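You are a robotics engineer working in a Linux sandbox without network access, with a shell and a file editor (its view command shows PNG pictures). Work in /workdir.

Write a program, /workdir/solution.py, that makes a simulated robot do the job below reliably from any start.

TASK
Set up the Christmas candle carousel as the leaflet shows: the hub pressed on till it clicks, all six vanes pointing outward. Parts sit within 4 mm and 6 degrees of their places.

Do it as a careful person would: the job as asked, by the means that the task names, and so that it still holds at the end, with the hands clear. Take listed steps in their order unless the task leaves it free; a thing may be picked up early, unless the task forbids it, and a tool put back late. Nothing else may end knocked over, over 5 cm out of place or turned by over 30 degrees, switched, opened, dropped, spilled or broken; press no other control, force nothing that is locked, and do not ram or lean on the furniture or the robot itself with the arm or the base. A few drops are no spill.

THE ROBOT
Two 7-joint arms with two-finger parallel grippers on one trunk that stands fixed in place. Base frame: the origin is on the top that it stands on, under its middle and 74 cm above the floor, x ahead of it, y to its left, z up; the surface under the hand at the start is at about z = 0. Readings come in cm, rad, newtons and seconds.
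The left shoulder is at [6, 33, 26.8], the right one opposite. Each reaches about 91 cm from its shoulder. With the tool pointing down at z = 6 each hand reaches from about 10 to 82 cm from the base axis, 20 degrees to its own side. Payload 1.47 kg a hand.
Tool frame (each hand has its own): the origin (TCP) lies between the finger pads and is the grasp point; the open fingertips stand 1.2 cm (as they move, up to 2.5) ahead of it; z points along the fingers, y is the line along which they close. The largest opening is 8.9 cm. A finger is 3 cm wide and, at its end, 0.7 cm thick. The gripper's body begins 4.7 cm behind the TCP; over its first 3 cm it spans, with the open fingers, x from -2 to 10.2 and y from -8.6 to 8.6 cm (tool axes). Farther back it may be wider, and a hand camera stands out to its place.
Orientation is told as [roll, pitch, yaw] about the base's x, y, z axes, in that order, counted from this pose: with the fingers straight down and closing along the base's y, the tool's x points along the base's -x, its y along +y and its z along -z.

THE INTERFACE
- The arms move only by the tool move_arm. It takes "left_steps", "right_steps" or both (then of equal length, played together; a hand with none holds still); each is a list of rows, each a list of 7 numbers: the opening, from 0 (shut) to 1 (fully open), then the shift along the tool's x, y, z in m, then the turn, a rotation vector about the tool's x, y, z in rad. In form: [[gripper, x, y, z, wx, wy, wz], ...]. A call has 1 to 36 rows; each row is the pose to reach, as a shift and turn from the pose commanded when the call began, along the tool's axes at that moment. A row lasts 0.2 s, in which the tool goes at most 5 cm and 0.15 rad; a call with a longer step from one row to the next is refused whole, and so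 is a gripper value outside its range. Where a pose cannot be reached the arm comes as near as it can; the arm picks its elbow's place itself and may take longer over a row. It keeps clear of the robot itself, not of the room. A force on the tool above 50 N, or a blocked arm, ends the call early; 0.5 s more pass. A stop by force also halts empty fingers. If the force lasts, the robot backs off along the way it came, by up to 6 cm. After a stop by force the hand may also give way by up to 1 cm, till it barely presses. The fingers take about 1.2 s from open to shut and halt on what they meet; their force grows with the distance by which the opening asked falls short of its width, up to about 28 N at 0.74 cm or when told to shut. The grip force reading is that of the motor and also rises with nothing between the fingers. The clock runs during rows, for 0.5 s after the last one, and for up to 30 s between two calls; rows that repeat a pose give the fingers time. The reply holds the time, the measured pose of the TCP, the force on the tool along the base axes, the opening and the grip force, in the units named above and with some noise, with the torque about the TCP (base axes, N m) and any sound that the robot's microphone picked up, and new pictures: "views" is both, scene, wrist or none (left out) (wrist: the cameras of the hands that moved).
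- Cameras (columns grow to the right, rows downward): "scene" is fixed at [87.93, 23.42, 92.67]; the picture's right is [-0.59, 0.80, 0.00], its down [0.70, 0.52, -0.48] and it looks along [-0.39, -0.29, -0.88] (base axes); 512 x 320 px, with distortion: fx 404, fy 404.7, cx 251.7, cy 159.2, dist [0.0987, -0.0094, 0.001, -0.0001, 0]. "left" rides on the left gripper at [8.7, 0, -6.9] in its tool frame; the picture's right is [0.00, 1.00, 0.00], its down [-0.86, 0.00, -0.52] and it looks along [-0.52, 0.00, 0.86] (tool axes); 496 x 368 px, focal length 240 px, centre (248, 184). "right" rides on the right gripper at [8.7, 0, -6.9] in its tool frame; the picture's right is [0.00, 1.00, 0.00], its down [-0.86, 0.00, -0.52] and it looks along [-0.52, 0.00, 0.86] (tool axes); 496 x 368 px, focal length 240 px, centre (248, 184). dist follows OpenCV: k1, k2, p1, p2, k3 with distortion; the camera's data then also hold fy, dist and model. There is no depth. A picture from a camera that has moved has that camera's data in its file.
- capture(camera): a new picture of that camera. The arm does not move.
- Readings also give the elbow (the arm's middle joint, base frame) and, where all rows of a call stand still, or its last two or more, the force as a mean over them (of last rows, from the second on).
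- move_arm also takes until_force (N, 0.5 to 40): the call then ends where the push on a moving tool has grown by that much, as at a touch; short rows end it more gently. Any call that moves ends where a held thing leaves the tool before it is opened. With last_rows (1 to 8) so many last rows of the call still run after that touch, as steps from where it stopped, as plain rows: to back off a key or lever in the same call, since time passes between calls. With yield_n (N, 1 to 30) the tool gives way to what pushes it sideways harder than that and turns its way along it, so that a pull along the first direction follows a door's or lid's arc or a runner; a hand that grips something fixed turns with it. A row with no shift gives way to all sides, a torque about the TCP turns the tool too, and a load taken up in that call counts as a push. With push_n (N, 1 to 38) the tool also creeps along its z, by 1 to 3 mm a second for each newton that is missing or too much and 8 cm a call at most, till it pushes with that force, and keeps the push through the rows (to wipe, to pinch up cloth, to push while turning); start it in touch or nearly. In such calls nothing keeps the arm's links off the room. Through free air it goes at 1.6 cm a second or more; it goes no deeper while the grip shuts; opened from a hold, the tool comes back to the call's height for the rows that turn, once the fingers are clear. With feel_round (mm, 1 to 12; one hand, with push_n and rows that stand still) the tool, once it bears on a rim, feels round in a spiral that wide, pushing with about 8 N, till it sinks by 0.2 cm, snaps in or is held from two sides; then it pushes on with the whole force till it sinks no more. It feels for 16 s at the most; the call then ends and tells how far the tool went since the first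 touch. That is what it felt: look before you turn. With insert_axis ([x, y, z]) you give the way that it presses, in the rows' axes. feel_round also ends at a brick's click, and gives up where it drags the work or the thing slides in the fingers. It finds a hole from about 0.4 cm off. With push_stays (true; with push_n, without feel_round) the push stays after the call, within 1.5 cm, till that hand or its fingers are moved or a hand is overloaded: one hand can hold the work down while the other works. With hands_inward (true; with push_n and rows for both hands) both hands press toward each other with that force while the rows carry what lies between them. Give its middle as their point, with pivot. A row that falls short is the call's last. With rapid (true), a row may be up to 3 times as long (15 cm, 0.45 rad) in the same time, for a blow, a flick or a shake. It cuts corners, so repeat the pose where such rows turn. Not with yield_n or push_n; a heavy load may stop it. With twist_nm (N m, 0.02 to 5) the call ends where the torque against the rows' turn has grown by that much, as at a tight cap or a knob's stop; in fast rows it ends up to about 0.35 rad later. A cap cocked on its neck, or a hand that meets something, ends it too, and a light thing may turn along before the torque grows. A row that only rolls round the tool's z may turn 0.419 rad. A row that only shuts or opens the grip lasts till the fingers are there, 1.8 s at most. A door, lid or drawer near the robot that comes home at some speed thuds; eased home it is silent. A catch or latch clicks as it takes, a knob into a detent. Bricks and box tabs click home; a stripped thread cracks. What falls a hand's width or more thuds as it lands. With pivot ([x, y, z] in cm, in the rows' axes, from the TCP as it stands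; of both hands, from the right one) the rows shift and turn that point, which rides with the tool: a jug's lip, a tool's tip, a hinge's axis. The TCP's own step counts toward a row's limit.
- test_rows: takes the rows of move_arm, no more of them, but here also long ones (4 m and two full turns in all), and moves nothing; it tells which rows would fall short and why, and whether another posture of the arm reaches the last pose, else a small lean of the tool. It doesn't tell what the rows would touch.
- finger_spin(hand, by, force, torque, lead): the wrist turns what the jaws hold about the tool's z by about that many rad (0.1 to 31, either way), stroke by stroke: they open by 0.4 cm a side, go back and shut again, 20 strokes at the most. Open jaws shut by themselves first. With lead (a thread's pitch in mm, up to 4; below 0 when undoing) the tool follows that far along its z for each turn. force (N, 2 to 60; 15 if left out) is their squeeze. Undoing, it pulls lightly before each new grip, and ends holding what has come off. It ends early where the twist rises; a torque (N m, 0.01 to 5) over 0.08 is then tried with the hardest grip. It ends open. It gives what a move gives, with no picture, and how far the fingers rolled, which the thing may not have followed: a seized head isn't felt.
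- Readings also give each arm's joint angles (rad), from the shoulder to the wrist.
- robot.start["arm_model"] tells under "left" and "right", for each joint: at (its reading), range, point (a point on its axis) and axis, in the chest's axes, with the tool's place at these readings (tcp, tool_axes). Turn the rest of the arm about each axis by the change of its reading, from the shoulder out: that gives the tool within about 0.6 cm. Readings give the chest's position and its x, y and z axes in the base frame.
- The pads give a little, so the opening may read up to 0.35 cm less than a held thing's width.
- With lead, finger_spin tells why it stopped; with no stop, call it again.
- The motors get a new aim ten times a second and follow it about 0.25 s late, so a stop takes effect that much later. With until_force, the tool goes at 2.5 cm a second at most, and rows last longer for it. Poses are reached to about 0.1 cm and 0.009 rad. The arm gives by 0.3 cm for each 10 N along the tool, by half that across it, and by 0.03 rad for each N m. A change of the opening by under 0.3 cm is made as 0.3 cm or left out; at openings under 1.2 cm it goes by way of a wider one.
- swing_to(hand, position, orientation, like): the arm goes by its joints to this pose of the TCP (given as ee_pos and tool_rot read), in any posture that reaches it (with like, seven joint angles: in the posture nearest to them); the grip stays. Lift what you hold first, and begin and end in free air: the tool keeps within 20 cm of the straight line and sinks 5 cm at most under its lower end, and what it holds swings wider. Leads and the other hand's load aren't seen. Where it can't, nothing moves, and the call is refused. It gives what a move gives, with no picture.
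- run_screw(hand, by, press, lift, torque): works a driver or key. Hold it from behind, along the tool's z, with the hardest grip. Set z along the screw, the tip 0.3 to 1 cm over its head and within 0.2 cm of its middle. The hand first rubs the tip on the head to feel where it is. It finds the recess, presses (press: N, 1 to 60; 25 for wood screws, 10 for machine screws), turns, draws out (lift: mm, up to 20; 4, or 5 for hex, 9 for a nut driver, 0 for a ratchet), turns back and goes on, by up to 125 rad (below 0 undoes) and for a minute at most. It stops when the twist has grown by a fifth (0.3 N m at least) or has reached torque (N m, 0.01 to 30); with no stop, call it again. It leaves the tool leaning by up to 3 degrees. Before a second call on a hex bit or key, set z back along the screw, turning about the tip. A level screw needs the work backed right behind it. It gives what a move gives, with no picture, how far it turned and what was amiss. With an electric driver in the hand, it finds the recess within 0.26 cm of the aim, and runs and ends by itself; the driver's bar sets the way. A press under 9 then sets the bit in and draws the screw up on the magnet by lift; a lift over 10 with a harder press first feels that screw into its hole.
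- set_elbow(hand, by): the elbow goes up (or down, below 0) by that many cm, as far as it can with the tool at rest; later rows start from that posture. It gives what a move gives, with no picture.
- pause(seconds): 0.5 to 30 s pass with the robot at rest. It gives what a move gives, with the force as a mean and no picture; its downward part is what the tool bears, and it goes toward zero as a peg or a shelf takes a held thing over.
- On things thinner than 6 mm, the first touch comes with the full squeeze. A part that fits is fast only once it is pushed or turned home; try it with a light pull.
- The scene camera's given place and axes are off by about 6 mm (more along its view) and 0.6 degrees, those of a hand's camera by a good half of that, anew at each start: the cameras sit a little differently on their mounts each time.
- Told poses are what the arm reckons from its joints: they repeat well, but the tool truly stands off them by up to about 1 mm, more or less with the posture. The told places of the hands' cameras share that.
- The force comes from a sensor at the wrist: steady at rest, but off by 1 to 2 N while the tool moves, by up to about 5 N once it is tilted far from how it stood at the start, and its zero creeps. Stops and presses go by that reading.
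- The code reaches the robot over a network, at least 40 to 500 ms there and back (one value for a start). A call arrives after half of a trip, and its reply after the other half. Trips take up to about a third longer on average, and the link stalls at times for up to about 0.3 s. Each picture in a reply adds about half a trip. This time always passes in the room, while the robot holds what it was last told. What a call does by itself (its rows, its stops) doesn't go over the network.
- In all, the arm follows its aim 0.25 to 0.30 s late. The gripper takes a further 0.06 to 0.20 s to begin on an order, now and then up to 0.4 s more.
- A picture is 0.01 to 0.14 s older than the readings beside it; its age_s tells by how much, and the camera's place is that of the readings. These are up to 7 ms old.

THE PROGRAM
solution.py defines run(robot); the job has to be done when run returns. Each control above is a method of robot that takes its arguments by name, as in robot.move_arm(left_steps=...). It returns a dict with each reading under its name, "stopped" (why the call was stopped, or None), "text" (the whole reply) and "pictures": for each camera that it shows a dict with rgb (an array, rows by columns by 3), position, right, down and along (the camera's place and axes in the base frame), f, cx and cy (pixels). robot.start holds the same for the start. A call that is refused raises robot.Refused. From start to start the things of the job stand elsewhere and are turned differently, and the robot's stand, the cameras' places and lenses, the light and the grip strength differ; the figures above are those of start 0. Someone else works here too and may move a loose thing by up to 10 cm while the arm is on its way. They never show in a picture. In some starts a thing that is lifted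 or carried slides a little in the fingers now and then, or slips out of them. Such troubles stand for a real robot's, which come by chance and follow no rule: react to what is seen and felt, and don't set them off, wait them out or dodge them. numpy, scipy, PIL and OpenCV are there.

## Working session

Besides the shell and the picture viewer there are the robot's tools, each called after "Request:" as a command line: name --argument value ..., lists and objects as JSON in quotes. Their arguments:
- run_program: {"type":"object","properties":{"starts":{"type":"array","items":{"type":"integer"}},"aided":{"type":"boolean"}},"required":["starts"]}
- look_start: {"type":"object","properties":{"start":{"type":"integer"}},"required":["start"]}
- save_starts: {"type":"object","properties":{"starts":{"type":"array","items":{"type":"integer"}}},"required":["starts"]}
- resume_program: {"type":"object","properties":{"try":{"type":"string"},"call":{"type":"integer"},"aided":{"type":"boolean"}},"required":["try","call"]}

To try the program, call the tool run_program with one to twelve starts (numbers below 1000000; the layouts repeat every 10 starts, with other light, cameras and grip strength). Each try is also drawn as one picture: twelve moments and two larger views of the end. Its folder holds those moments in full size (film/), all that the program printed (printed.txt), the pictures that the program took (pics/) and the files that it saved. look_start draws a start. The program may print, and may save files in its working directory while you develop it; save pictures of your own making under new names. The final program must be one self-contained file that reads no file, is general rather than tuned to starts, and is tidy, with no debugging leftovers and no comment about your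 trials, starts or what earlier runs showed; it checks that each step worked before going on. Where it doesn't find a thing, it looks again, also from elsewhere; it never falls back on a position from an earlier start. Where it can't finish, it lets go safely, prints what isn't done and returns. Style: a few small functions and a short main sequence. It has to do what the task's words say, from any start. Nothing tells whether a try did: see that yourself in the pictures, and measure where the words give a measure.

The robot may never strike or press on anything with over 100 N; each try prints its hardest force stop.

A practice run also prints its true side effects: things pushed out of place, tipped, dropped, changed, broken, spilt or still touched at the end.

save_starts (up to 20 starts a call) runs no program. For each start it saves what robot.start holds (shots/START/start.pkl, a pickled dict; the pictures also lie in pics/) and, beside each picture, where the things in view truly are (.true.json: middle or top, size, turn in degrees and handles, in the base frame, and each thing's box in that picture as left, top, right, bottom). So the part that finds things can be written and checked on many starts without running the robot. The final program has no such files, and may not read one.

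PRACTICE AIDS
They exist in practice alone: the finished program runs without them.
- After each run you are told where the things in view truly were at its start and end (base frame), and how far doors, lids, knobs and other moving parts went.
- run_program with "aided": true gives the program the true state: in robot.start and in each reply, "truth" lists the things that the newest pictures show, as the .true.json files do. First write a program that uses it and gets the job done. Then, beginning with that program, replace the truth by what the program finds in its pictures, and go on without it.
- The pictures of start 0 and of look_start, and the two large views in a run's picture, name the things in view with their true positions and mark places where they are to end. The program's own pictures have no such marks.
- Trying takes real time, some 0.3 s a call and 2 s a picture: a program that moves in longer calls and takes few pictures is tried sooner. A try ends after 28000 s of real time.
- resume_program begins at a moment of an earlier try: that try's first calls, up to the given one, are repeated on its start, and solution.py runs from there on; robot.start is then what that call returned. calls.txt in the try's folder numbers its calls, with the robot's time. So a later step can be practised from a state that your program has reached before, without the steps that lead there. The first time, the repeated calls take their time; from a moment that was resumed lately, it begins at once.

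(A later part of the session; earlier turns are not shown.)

```bash
cd /workdir && for s in 4 6; do echo "=== $s"; sed -n '/vane left proud/,/base is out of sight/p' runs/030_start$s/dev.txt | head -32 | cut -c1-215; done
```

```text
=== 4
Trying (test): vane left proud, mode 0
  release #220 at [ 46.76 -10.73  20.36] yaw91.1 tilt[0.5 0.3]
  #223 fit vane [ 46.78 -10.72  20.26] yaw91.7 tilt[0.2 1.1] moved[ 0.01 -0.03 -0.1 ] [-0.3  0.8  0.7] share 0.57 TRUE-est [ 0.07 -0.14 -0.46] yaw91.0 tilt6
  sits #223 1 False vane [-0.13 -0.06  0.49] [-2.7  5.6  0.4] TRUE-est [ 0.04 -0.1  -0.06] yaw91.0 tilt6
  #225 fit vane [ 46.84 -10.86  20.26] yaw91.4 tilt[-2.  6.] moved[ 0.01  0.01 -0.02] [0.2 0.4 0.1] share 0.79 TRUE-est [ 0.05 -0.12 -0.01] yaw91.0 tilt6
  sits #225 1 False vane [-0.12 -0.05  0.47] [-2.5  6.   0.5] TRUE-est [ 0.05 -0.12 -0.01] yaw91.0 tilt6
  #227 fit vane [ 46.84 -10.87  20.25] yaw91.3 tilt[-1.9  5.9] moved[-0.01 -0.   -0.01] [ 0.1 -0.1 -0.2] share 0.80 TRUE-est [ 0.03 -0.11 -0.01] yaw91.0 tilt6
  sits #227 1 False vane [-0.13 -0.05  0.46] [-2.4  5.8  0.3] TRUE-est [ 0.03 -0.11 -0.01] yaw91.0 tilt6
  inplace False vane off[-0.13 -0.05  0.46] [-2.4  5.8  0.3]
Trying again: the vane does not sit in its place
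PICK #227 vane right [ 46.84 -10.87  20.25] yaw91.3 tilt[-1.9  5.9]
  #230 fit vane [ 46.81 -10.88  20.25] yaw91.1 tilt[-1.9  5.9] moved[-0.01  0.03  0.  ] [ 0.  -0.  -0.2] share 0.73 TRUE-est [ 0.04 -0.1  -0.01] yaw91.0 tilt6
  #230 fit vane [ 46.81 -10.88  20.25] yaw91.1 tilt[-1.9  5.9] moved[-0.01  0.03  0.  ] [ 0.  -0.  -0.2] share 0.73 TRUE-est [ 0.04 -0.1  -0.01] yaw91.0 tilt6
   #231 t623 r {'until_force': 6} [46.57, -8.54, 28.16] F[-0.1, 0.1, 0.2] g2.8 el[10.59, -30.0, 56.1] j7 2.169 
   #232 t626 r {'until_force': 6} [46.64, -8.91, 24.14] F[-0.1, -0.3, 0.3] g2.8 el[10.99, -29.81, 56.01] j7 2.175 
   #236 t634 r {'until_force': 8} [43.23, -11.24, 28.24] F[0.2, 0.6, -2.0] g1.2 el[6.89, -32.9, 56.59] j7 1.047 
  #237 fit hub [ 46.78 -13.4   19.12] yaw120.0 tilt[0.6 0.1] moved[-0.06  0.04  0.  ] [ 0. -0. 29.] share 0.16
   #247 t650 r {'until_force': 8} [46.81, -13.55, 27.97] F[0.2, -0.4, 0.3] g1.25 el[5.62, -32.91, 56.61] j7 1.175 
   #250 t655 r {'until_force': 8} [46.82, -13.54, 28.02] F[0.1, 0.1, 0.5] g1.25 el[4.09, -36.0, 56.41] j7 -0.04 
Trying again: the base is out of sight or lies on its side
Trying (test): vane left proud, mode 0
  release #264 at [ 46.79 -10.82  20.77] yaw91.1 tilt[-2.1  5.7]
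   #265 t698 r {} [46.63, -8.85, 24.73] F[-0.1, 0.0, 0.3] g2.8 el[10.89, -29.79, 55.99] j7 2.178 heard: thud
  relocated #272 vane [42.85 -9.29  2.3 ] yaw70.6 tilt[0. 0.] TRUE-est [-0.05  0.15 -0.6 ] yaw76.0 tilt15
PICK #272 vane right [ 38.26 -29.97   2.3 ] yaw-89.7 tilt[0. 0.]
   #274 t717 r {'until_force': 8} [38.33, -31.52, 12.4] F[0.6, 0.2, 0.3] g2.8 el[1.71, -40.61, 55.31] j7 -1.264 
  #275 fit vane [ 38.31 -29.95   2.3 ] yaw-89.9 tilt[0. 0.] moved[-0.02  0.05  0.  ] [ 0.   0.  -0.2] share 0.82 TRUE-est [-0.01 -0.02  0.  ] yaw-90.0 tilt0
  #275 fit vane [ 38.31 -29.95   2.3 ] yaw-89.9 tilt[0. 0.] moved[-0.02  0.05  0.  ] [ 0.   0.  -0.2] share 0.82 TRUE-est [-0.01 -0.02  0.  ] yaw-90.0 tilt0
   #276 t719 r {'until_force': 6} [38.32, -31.5, 10.34] F[0.5, 0.2, 0.5] g2.8 el[3.21, -39.58, 55.7] j7 -1.278 
   #277 t722 r {'until_force': 6} [38.33, -31.44, 6.44] F[0.4, -0.1, 0.2] g2.8 el[6.8, -37.09, 56.31] j7 -1.333 
   #280 t728 set_elbow [38.3, -31.46, 9.41] el[3.89, -36.19, 56.29] J[0.426, -0.272, -0.398, 2.735, -0.171, 0.67, -1.4] right hand out of reach, approached as far as the arm can: row 1
   #282 t734 r {'until_force': 8} [43.31, -11.28, 28.16] F[0.6, 0.3, 0.3] g1.2 el[6.4, -31.8, 56.51] j7 1.005 
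=== 6
Trying (test): vane left proud, mode 1
  release #221 at [ 46.82 -10.82  20.53] yaw90.0 tilt[ 0.5 -0. ]
  #224 fit vane [ 46.85 -10.78  20.51] yaw90.0 tilt[0.4 0.3] moved[ 0.04 -0.03 -0.02] [-0.   0.3  0.1] share 0.48 TRUE-est [-0.05 -0.06 -0.79] yaw90.0 tilt7
  sits #224 1 False vane [-0.09 -0.1   0.44] [-3.2  5.4  0.6] TRUE-est [-0.05 -0.04 -0.01] yaw90.0 tilt7
  #226 fit vane [ 46.93 -10.95  20.2 ] yaw90.1 tilt[-2.8  5.6] moved[-0.02  0.02 -0.02] [ 0.   0.  -0.1] share 0.77 TRUE-est [-0.04 -0.02  0.01] yaw90.0 tilt7
  sits #226 1 False vane [-0.11 -0.09  0.42] [-3.2  5.5  0.5] TRUE-est [-0.04 -0.02  0.01] yaw90.0 tilt7
  #228 fit vane [ 46.95 -10.95  20.22] yaw90.3 tilt[-2.6  5.7] moved[-0.   -0.02  0.01] [0.2 0.  0.2] share 0.83 TRUE-est [-0.05 -0.02  0.  ] yaw90.0 tilt7
  sits #228 1 False vane [-0.11 -0.11  0.43] [-2.9  5.5  0.7] TRUE-est [-0.05 -0.02  0.  ] yaw90.0 tilt7
  inplace False vane off[-0.11 -0.11  0.43] [-2.9  5.5  0.7]
Trying again: the vane does not sit in its place
PICK #228 vane right [ 46.95 -10.95  20.22] yaw90.3 tilt[-2.6  5.7]
  #231 fit vane [ 46.91 -11.    20.22] yaw89.9 tilt[-2.6  5.7] moved[-0.05  0.04  0.  ] [-0.   0.  -0.3] share 0.72 TRUE-est [-0.04  0.03 -0.  ] yaw90.0 tilt7
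  #231 fit vane [ 46.91 -11.    20.22] yaw89.9 tilt[-2.6  5.7] moved[-0.05  0.04  0.  ] [-0.   0.  -0.3] share 0.72 TRUE-est [-0.04  0.03 -0.  ] yaw90.0 tilt7
   #232 t650 r {'until_force': 6} [46.57, -8.72, 28.15] F[0.4, -0.4, -0.3] g2.8 el[10.2, -30.22, 56.1] j7 2.192 
   #233 t653 r {'until_force': 6} [46.78, -9.1, 24.12] F[0.3, 0.1, 0.1] g2.8 el[10.71, -29.99, 56.0] j7 2.196 
   #237 t662 r {'until_force': 8} [43.26, -11.41, 28.23] F[0.7, -0.5, -2.2] g1.2 el[6.99, -33.1, 56.59] j7 1.07 
  #238 fit hub [ 47.   -13.44  19.11] yaw64.4 tilt[0.5 0.1] moved[ 0.01 -0.17 -0.  ] [  0.1  -0.  -25.3] share 0.17
   #248 t679 r {'until_force': 8} [46.82, -13.58, 28.04] F[0.5, -0.9, 0.2] g1.23 el[5.69, -33.08, 56.6] j7 1.18 
   #251 t684 r {'until_force': 8} [46.82, -13.6, 28.02] F[1.0, -0.6, -0.4] g1.23 el[4.2, -36.3, 56.28] j7 -0.026 
Trying again: the base is out of sight or lies on its side
Trying (test): vane left proud, mode 1
  release #265 at [ 46.94 -11.    20.88] yaw90.1 tilt[-2.5  5.6]
  relocated #273 vane [44.96 -4.31  2.3 ] yaw172.6 tilt[0. 0.] TRUE-est [-0.77 -0.05 -1.1 ] yaw171.0 tilt30
PICK #273 vane right [ 38.27 -30.05   2.3 ] yaw-89.6 tilt[0. 0.]
   #275 t749 r {'until_force': 8} [38.31, -31.5, 12.37] F[0.4, -0.3, 0.2] g2.8 el[1.81, -41.09, 55.09] j7 -1.239 
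  #276 fit vane [ 38.31 -30.01   2.3 ] yaw-89.8 tilt[0. 0.] moved[-0.05  0.04  0.  ] [ 0.   0.  -0.2] share 0.83 TRUE-est [-0.03  0.04  0.  ] yaw-90.0 tilt0
  #276 fit vane [ 38.31 -30.01   2.3 ] yaw-89.8 tilt[0. 0.] moved[-0.05  0.04  0.  ] [ 0.   0.  -0.2] share 0.83 TRUE-est [-0.03  0.04  0.  ] yaw-90.0 tilt0
   #277 t751 r {'until_force': 6} [38.33, -31.52, 10.38] F[0.3, -0.3, 0.1] g2.8 el[3.19, -40.21, 55.62] j7 -1.255 
   #278 t754 r {'until_force': 6} [38.28, -31.53, 6.45] F[0.3, -0.3, 0.2] g2.8 el[6.71, -37.6, 56.2] j7 -1.312 
   #281 t760 set_elbow [38.35, -31.58, 9.42] el[4.0, -37.1, 56.21] J[0.525, -0.284, -0.51, 2.731, -0.218, 0.675, -1.37] right hand out of reach, approached as far as the arm can: row 1
   #283 t766 r {'until_force': 8} [43.32, -11.32, 28.27] F[0.0, -0.1, 0.1] g1.2 el[6.4, -32.19, 56.6] j7 1.042 
  #284 fit hub [ 46.92 -13.54  19.1 ] yaw87.8 tilt[0.4 0.2] moved[-0.09 -0.09 -0.01] [ 0.   0.  -1.9] share 0.19
```

```bash
cd /workdir && for s in 1 29 20 26 2 7 11; do echo "=== $s"; grep -E "sits #[0-9]+ 2 |False vane|False turn" runs/030_start$s/dev.txt | cut -c1-150; done; echo; sed -n '/vane left proud/,/does not go in/p' runs/030_start20/dev.txt | grep -E "PICK|hold|touch|fit hub" | sed -n '/PICK #2[6-9]/,$p' | tail -24 | cut -c1-175
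```

```text
=== 1
  sits #242 1 False vane [-0.11  0.03  0.48] [1.8 5.5 3.2] TRUE-est [-0.1  -0.2  -0.09] yaw93.0 tilt8
  sits #244 1 False vane [-0.06  0.01  0.46] [1.9 5.7 3.1] TRUE-est [-0.13 -0.25 -0.06] yaw93.0 tilt8
  sits #246 1 False vane [-0.12  0.04  0.44] [2.  5.8 3.1] TRUE-est [-0.11 -0.2  -0.03] yaw93.0 tilt8
  inplace False vane off[-0.12  0.04  0.44] [2.  5.8 3.1]
  sits #348 2 True vane [-0.06  0.1  -0.08] [-0.3  2.6  2.4] TRUE-est [-0.12 -0.07 -0.02] yaw93.0 tilt3
  sits #348 2 True vane [-0.05  0.08 -0.  ] [0.  2.2 2.7] TRUE-est [-0.07 -0.12 -0.  ] yaw153.0 tilt3
  sits #348 2 True vane [-0.    0.05  0.  ] [-1.   3.2  2.9] TRUE-est [-0.12 -0.12 -0.05] yaw33.0 tilt3
  sits #348 2 False vane [-0.03  0.08  0.34] [1.4 3.1 3.2] TRUE-est [-0.05 -0.06  0.05] yaw-147.0 tilt5
  sits #348 2 True vane [0.04 0.13 0.08] [-0.5  1.5  0.9] TRUE-est [-0.2  -0.1  -0.06] yaw-29.0 tilt2
  sits #348 2 True vane [-0.01  0.15  0.08] [-0.3  1.7  3.4] TRUE-est [-0.17 -0.07 -0.01] yaw-87.0 tilt3
  sits #367 2 True vane [-0.03  0.14 -0.06] [0.1 3.3 2. ] TRUE-est [-0.14 -0.11  0.03] yaw92.0 tilt3
  sits #367 2 True vane [-0.01  0.07  0.08] [0.3 2.4 2.5] TRUE-est [-0.07 -0.09  0.01] yaw152.0 tilt3
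  sits #367 2 True vane [-0.04  0.07  0.02] [-0.7  4.4  2.4] TRUE-est [-0.15 -0.08 -0.01] yaw32.0 tilt3
  sits #367 2 True vane [0.02 0.05 0.16] [0.1 0.4 0.4] TRUE-est [-0.05 -0.08 -0.02] yaw-150.0 tilt2
  sits #367 2 True vane [-0.01  0.09  0.07] [-0.6  2.7  1.6] TRUE-est [-0.2  -0.03  0.03] yaw-29.0 tilt3
  sits #367 2 True vane [-0.01  0.09  0.11] [-0.4  1.8  2.6] TRUE-est [-0.16 -0.06  0.01] yaw-88.0 tilt3
=== 29
  sits #225 1 False vane [-0.11 -0.04  0.35] [-2.4  4.8  0.3] TRUE-est [ 0.06  0.   -0.12] yaw91.0 tilt5
  sits #289 1 False vane [-0.08  0.03  0.55] [-0.8  3.7  0.3] TRUE-est [-0.    0.04 -0.09] yaw-91.0 tilt5
  sits #291 1 False vane [-0.06  0.04  0.53] [-0.8  3.9  0.2] TRUE-est [-0.01  0.07 -0.05] yaw-91.0 tilt5
  sits #293 1 False vane [-0.05  0.02  0.54] [-0.7  3.7  0.3] TRUE-est [ 0.    0.07 -0.07] yaw-91.0 tilt5
  inplace False vane off[-0.05  0.02  0.54] [-0.7  3.7  0.3]
  sits #350 2 False vane [-0.12 -0.11  0.18] [-1.4  6.   0.4] TRUE-est [ 0.01  0.08 -0.17] yaw90.0 tilt4
  sits #350 2 True vane [-0.07 -0.06 -0.06] [-0.1  2.3  0.2] TRUE-est [-0.    0.08 -0.14] yaw150.0 tilt3
  sits #350 2 True vane [-0.03  0.02  0.04] [-1.6  3.2 -0. ] TRUE-est [ 0.02  0.07 -0.14] yaw30.0 tilt4
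  sits #350 2 True vane [-0.06 -0.08  0.16] [0.3 2.  0.5] TRUE-est [ 0.01  0.1  -0.1 ] yaw-150.0 tilt3
  sits #350 2 True vane [-0.03  0.02  0.16] [-0.6  1.8  0.4] TRUE-est [-0.05  0.03 -0.1 ] yaw-30.0 tilt3
  sits #350 2 True vane [-0.07  0.08  0.28] [0.2 1.4 0.4] TRUE-est [-0.02  0.05 -0.14] yaw-90.0 tilt3
=== 20
  sits #395 2 True vane [-0.1   0.15 -0.09] [-1.   2.8  0.1] TRUE-est [ 0.24 -0.04  0.  ] yaw92.0 tilt4
  sits #395 2 False vane [-0.01  0.04  0.41] [0.3 4.5 0.8] TRUE-est [ 0.2  -0.02 -0.06] yaw152.0 tilt4
  sits #395 2 True vane [-0.19  0.06 -0.  ] [-1.   2.6  0.2] TRUE-est [ 0.24 -0.06 -0.08] yaw32.0 tilt3
  sits #395 2 True vane [ 0.04 -0.06  0.14] [0.  1.6 0.8] TRUE-est [ 0.17 -0.07 -0.13] yaw-148.0 tilt3
  sits #395 2 True vane [-0.15 -0.07  0.19] [0.1 2.9 0.5] TRUE-est [ 0.2  -0.01 -0.12] yaw-28.0 tilt3
  sits #395 2 True vane [-0.01 -0.14  0.11] [0.6 1.7 0.8] TRUE-est [ 0.22 -0.05 -0.06] yaw-88.0 tilt3
=== 26
  sits #338 2 True vane [-0.02  0.06 -0.14] [-0.6  2.9 -0.4] TRUE-est [ 0.03 -0.12 -0.02] yaw90.0 tilt4
  sits #338 2 True vane [ 0.01 -0.    0.24] [1.2 4.4 0.1] TRUE-est [ 0.09 -0.09 -0.03] yaw150.0 tilt4
  sits #338 2 True vane [-0.07  0.08 -0.04] [-1.   3.4  0.1] TRUE-est [ 0.05 -0.18 -0.02] yaw30.0 tilt3
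  sits #338 2 True vane [-0.   -0.04  0.12] [0.2 2.1 0.3] TRUE-est [ 0.08 -0.06 -0.05] yaw-150.0 tilt3
  sits #338 2 True vane [-0.09 -0.03  0.05] [-0.4  2.5  0.3] TRUE-est [ 0.04 -0.06 -0.01] yaw-30.0 tilt3
  sits #338 2 True vane [-0.04 -0.04  0.09] [0.2 1.7 0.2] TRUE-est [ 0.07 -0.08 -0.  ] yaw-90.0 tilt3
=== 2
  sits #307 2 True vane [-0.06  0.07 -0.15] [-0.8  2.6 -0.6] TRUE-est [ 0.02 -0.02  0.  ] yaw89.0 tilt4
  sits #307 2 True vane [-0.   -0.02 -0.03] [-0.4  2.3 -0.2] TRUE-est [-0.02 -0.01 -0.04] yaw149.0 tilt3
  sits #307 2 True vane [-0.09  0.01  0.05] [-1.   3.2 -0.2] TRUE-est [-0.03 -0.05 -0.11] yaw29.0 tilt3
  sits #307 2 False vane [ 0.   -0.01  0.4 ] [0.3 3.5 0.3] TRUE-est [-0.05  0.03 -0.02] yaw-151.0 tilt4
  sits #307 2 True vane [-0.05 -0.08  0.12] [0.1 2.4 0.2] TRUE-est [-0.1  -0.04 -0.11] yaw-31.0 tilt3
  sits #307 2 True vane [-0.01 -0.04  0.07] [0.1 1.6 0.3] TRUE-est [-0.04 -0.02 -0.02] yaw-91.0 tilt4
  sits #325 2 True vane [-0.03  0.01 -0.16] [ 0.   3.2 -1.5] TRUE-est [-0.03 -0.04  0.07] yaw89.0 tilt4
  sits #325 2 True vane [ 0.   -0.09  0.01] [ 0.2  2.4 -1. ] TRUE-est [0.04 0.01 0.03] yaw149.0 tilt3
  sits #325 2 True vane [-0.05 -0.04  0.03] [-0.5  4.3 -1.1] TRUE-est [-0.03 -0.06 -0.08] yaw29.0 tilt3
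  sits #325 2 True vane [-0.04 -0.04  0.16] [ 0.1  1.6 -0.7] TRUE-est [-0.09  0.06 -0.05] yaw-151.0 tilt3
  sits #325 2 True vane [-0.04 -0.06  0.12] [-0.3  3.6 -0.9] TRUE-est [-0.12  0.04 -0.1 ] yaw-31.0 tilt3
  sits #325 2 True vane [-0.03 -0.03  0.05] [-0.1  2.  -0.7] TRUE-est [-0.06  0.01  0.02] yaw-91.0 tilt4
=== 7
  sits #72 1 False turntable [-0.   -0.    0.01] [ -0.2  -0.8 -83. ] TRUE-est [-0.03  0.06  0.09] yaw7.0 tilt0
  sits #75 1 False turntable [-0.01  0.07 -0.1 ] [ -0.2  -0.5 -99.6] TRUE-est [-0.01  0.1   0.2 ] yaw7.0 tilt0
  sits #79 1 False turntable [-0.05  0.01 -0.13] [  0.3  -0.4 -82.8] TRUE-est [-0.09  0.    0.23] yaw7.0 tilt0
  inplace False turntable off[-0.05  0.01 -0.13] [  0.3  -0.4 -82.8]
  sits #95 1 False turntable [-0.09  0.    0.08] [-0.1 -0.1 -6.2] TRUE-est [-0.06 -0.03  0.02] yaw-92.0 tilt0
  sits #372 2 True vane [-0.1  -0.02 -0.16] [-0.3  2.3 -0.9] TRUE-est [ 0.1   0.02 -0.02] yaw89.0 tilt4
  sits #372 2 True vane [-0.06 -0.01  0.01] [-0.1  1.8 -0.2] TRUE-est [ 0.1  -0.01 -0.02] yaw149.0 tilt3
  sits #372 2 True vane [-0.05 -0.08 -0.1 ] [ 0.2  3.1 -0.5] TRUE-est [ 0.04 -0.02 -0.14] yaw29.0 tilt3
  sits #372 2 True vane [ 0.   -0.05  0.08] [-0.1  0.7  0.7] TRUE-est [ 0.08 -0.04  0.09] yaw-151.0 tilt4
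  sits #372 2 True vane [ 0.02 -0.04  0.09] [-0.9  4.5 -0.2] TRUE-est [-0.02  0.02 -0.12] yaw-31.0 tilt3
  sits #372 2 True vane [0.03 0.06 0.06] [-0.4  2.3  0. ] TRUE-est [ 0.02  0.04 -0.08] yaw-91.0 tilt3
=== 11
  sits #303 2 False vane [-0. -0. -0.] [-0. -0.  0.] TRUE-est [ 6.64 -3.87 -0.29] yaw31.0 tilt3
  sits #303 2 True vane [-0.09  0.07  0.08] [0.2 1.6 1.5] TRUE-est [-0.01 -0.12 -0.04] yaw151.0 tilt3
  sits #303 2 True vane [-0.03 -0.02 -0.1 ] [0.2 3.5 1.2] TRUE-est [-0.07 -0.11 -0.04] yaw31.0 tilt3
  sits #303 2 True vane [-0.02  0.12  0.06] [-0.6  1.3  1.8] TRUE-est [ 0.   -0.11 -0.04] yaw-149.0 tilt3
  sits #303 2 True vane [ 0.04 -0.    0.08] [-0.5  4.6  1.5] TRUE-est [-0.06 -0.12 -0.12] yaw-29.0 tilt3
  sits #303 2 True vane [0.03 0.11 0.  ] [-0.5  2.4  1.8] TRUE-est [-0.03 -0.12 -0.06] yaw-89.0 tilt3

  #290 fit hub [ 46.66 -13.52  18.96] yaw90.8 tilt[-0.3 -1.1] moved[-0.01  0.01 -0.  ] [-0.1  0.   0.2] share 0.85
  hold #290 [ 0.1  -0.04 -0.22] [-0.2  1.2 -0.1] TRUE-est [ 0.1   0.01 -0.2 ] yaw-90.0 tilt1
   #292 t691 r {'until_force': 6} [46.75, -17.95, 25.08] F[-0.3, 0.2, 0.9] g1.2 el[7.71, -33.9, 56.48] j7 -1.187 stopped in row 7 (right hand): touch
  #296 fit hub [ 46.67 -13.5   18.93] yaw90.6 tilt[-0.5 -1.3] moved[ 0.02 -0.02 -0.02] [-0.2 -0.2 -0.2] share 0.86
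  hold #296 [ 0.1  -0.03 -0.23] [-0.3  1.3 -0.1] TRUE-est [ 0.15 -0.09 -0.1 ] yaw-89.0 tilt1
   #298 t701 r {'until_force': 6} [46.74, -17.7, 23.78] F[-0.3, 0.1, 1.0] g1.2 el[8.0, -33.5, 56.51] j7 -1.18 stopped in row 20 (right hand): touch
  #302 fit hub [ 46.68 -13.52  18.93] yaw90.8 tilt[-0.5 -1.2] moved[-0.01 -0.   -0.  ] [-0.   0.1  0.2] share 0.88
  hold #302 [ 0.11 -0.03 -0.22] [-0.4  1.3 -0.1] TRUE-est [ 0.1  -0.07 -0.19] yaw-90.0 tilt1
   #304 t711 r {'until_force': 6} [46.8, -17.76, 23.76] F[-0.1, 0.3, 0.9] g1.2 el[8.0, -33.49, 56.52] j7 -1.192 stopped in row 20 (right hand): touch
  #308 fit hub [ 46.67 -13.53  18.93] yaw91.2 tilt[-0.5 -1.2] moved[-0.01  0.   -0.  ] [ 0.  -0.   0.4] share 0.89
  hold #308 [ 0.09 -0.02 -0.24] [-0.3  1.4 -0.1] TRUE-est [ 0.17 -0.1  -0.16] yaw-90.0 tilt0
   #310 t719 r {'until_force': 6} [46.71, -17.89, 25.1] F[-0.1, 0.0, 0.7] g1.2 el[7.5, -33.8, 56.51] j7 -1.185 stopped in row 7 (right hand): touch
  #314 fit hub [ 46.69 -13.53  18.93] yaw91.2 tilt[-0.6 -1. ] moved[ 0.   -0.01  0.  ] [-0.   0.2 -0. ] share 0.88
  hold #314 [ 0.1  -0.02 -0.24] [-0.2  1.2 -0.1] TRUE-est [ 0.12 -0.09 -0.14] yaw-89.0 tilt1
   #316 t726 r {'until_force': 6} [46.86, -18.03, 25.08] F[0.2, -0.1, 1.0] g1.2 el[7.61, -33.7, 56.51] j7 -1.192 stopped in row 7 (right hand): touch
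  #320 fit hub [ 46.68 -13.51  18.92] yaw91.2 tilt[-0.6 -1.1] moved[ 0.02  0.   -0.01] [-0.  -0.1  0. ] share 0.83
  hold #320 [ 0.1  -0.03 -0.24] [-0.3  1.3 -0.1] TRUE-est [ 0.15 -0.08 -0.19] yaw-89.0 tilt0
   #322 t737 r {'until_force': 6} [46.75, -17.63, 23.79] F[0.0, 0.0, 0.9] g1.2 el[7.99, -33.4, 56.51] j7 -1.192 stopped in row 20 (right hand): touch
  #326 fit hub [ 46.67 -13.52  18.93] yaw91.1 tilt[-0.5 -0.9] moved[-0.01  0.01  0.01] [ 0.1  0.1 -0. ] share 0.88
  hold #326 [ 0.1  -0.03 -0.24] [-0.3  1.3 -0.1] TRUE-est [ 0.11 -0.07 -0.2 ] yaw-89.0 tilt1
   #328 t744 r {'until_force': 6} [46.96, -17.81, 25.08] F[-0.1, -0.2, 0.9] g1.2 el[7.8, -33.51, 56.52] j7 -1.196 stopped in row 7 (right hand): touch
  #332 fit hub [ 46.68 -13.52  18.93] yaw91.2 tilt[-0.6 -0.9] moved[ 0.01 -0.01  0.  ] [-0.  0.  0.] share 0.86
  hold #332 [ 0.1  -0.02 -0.24] [-0.3  1.4 -0.1] TRUE-est [ 0.12 -0.06 -0.13] yaw-89.0 tilt1
   #334 t752 r {'until_force': 6} [46.66, -17.76, 25.05] F[0.0, 0.2, 0.3] g1.2 el[7.59, -33.61, 56.5] j7 -1.194 stopped in row 7 (right hand): touch
```

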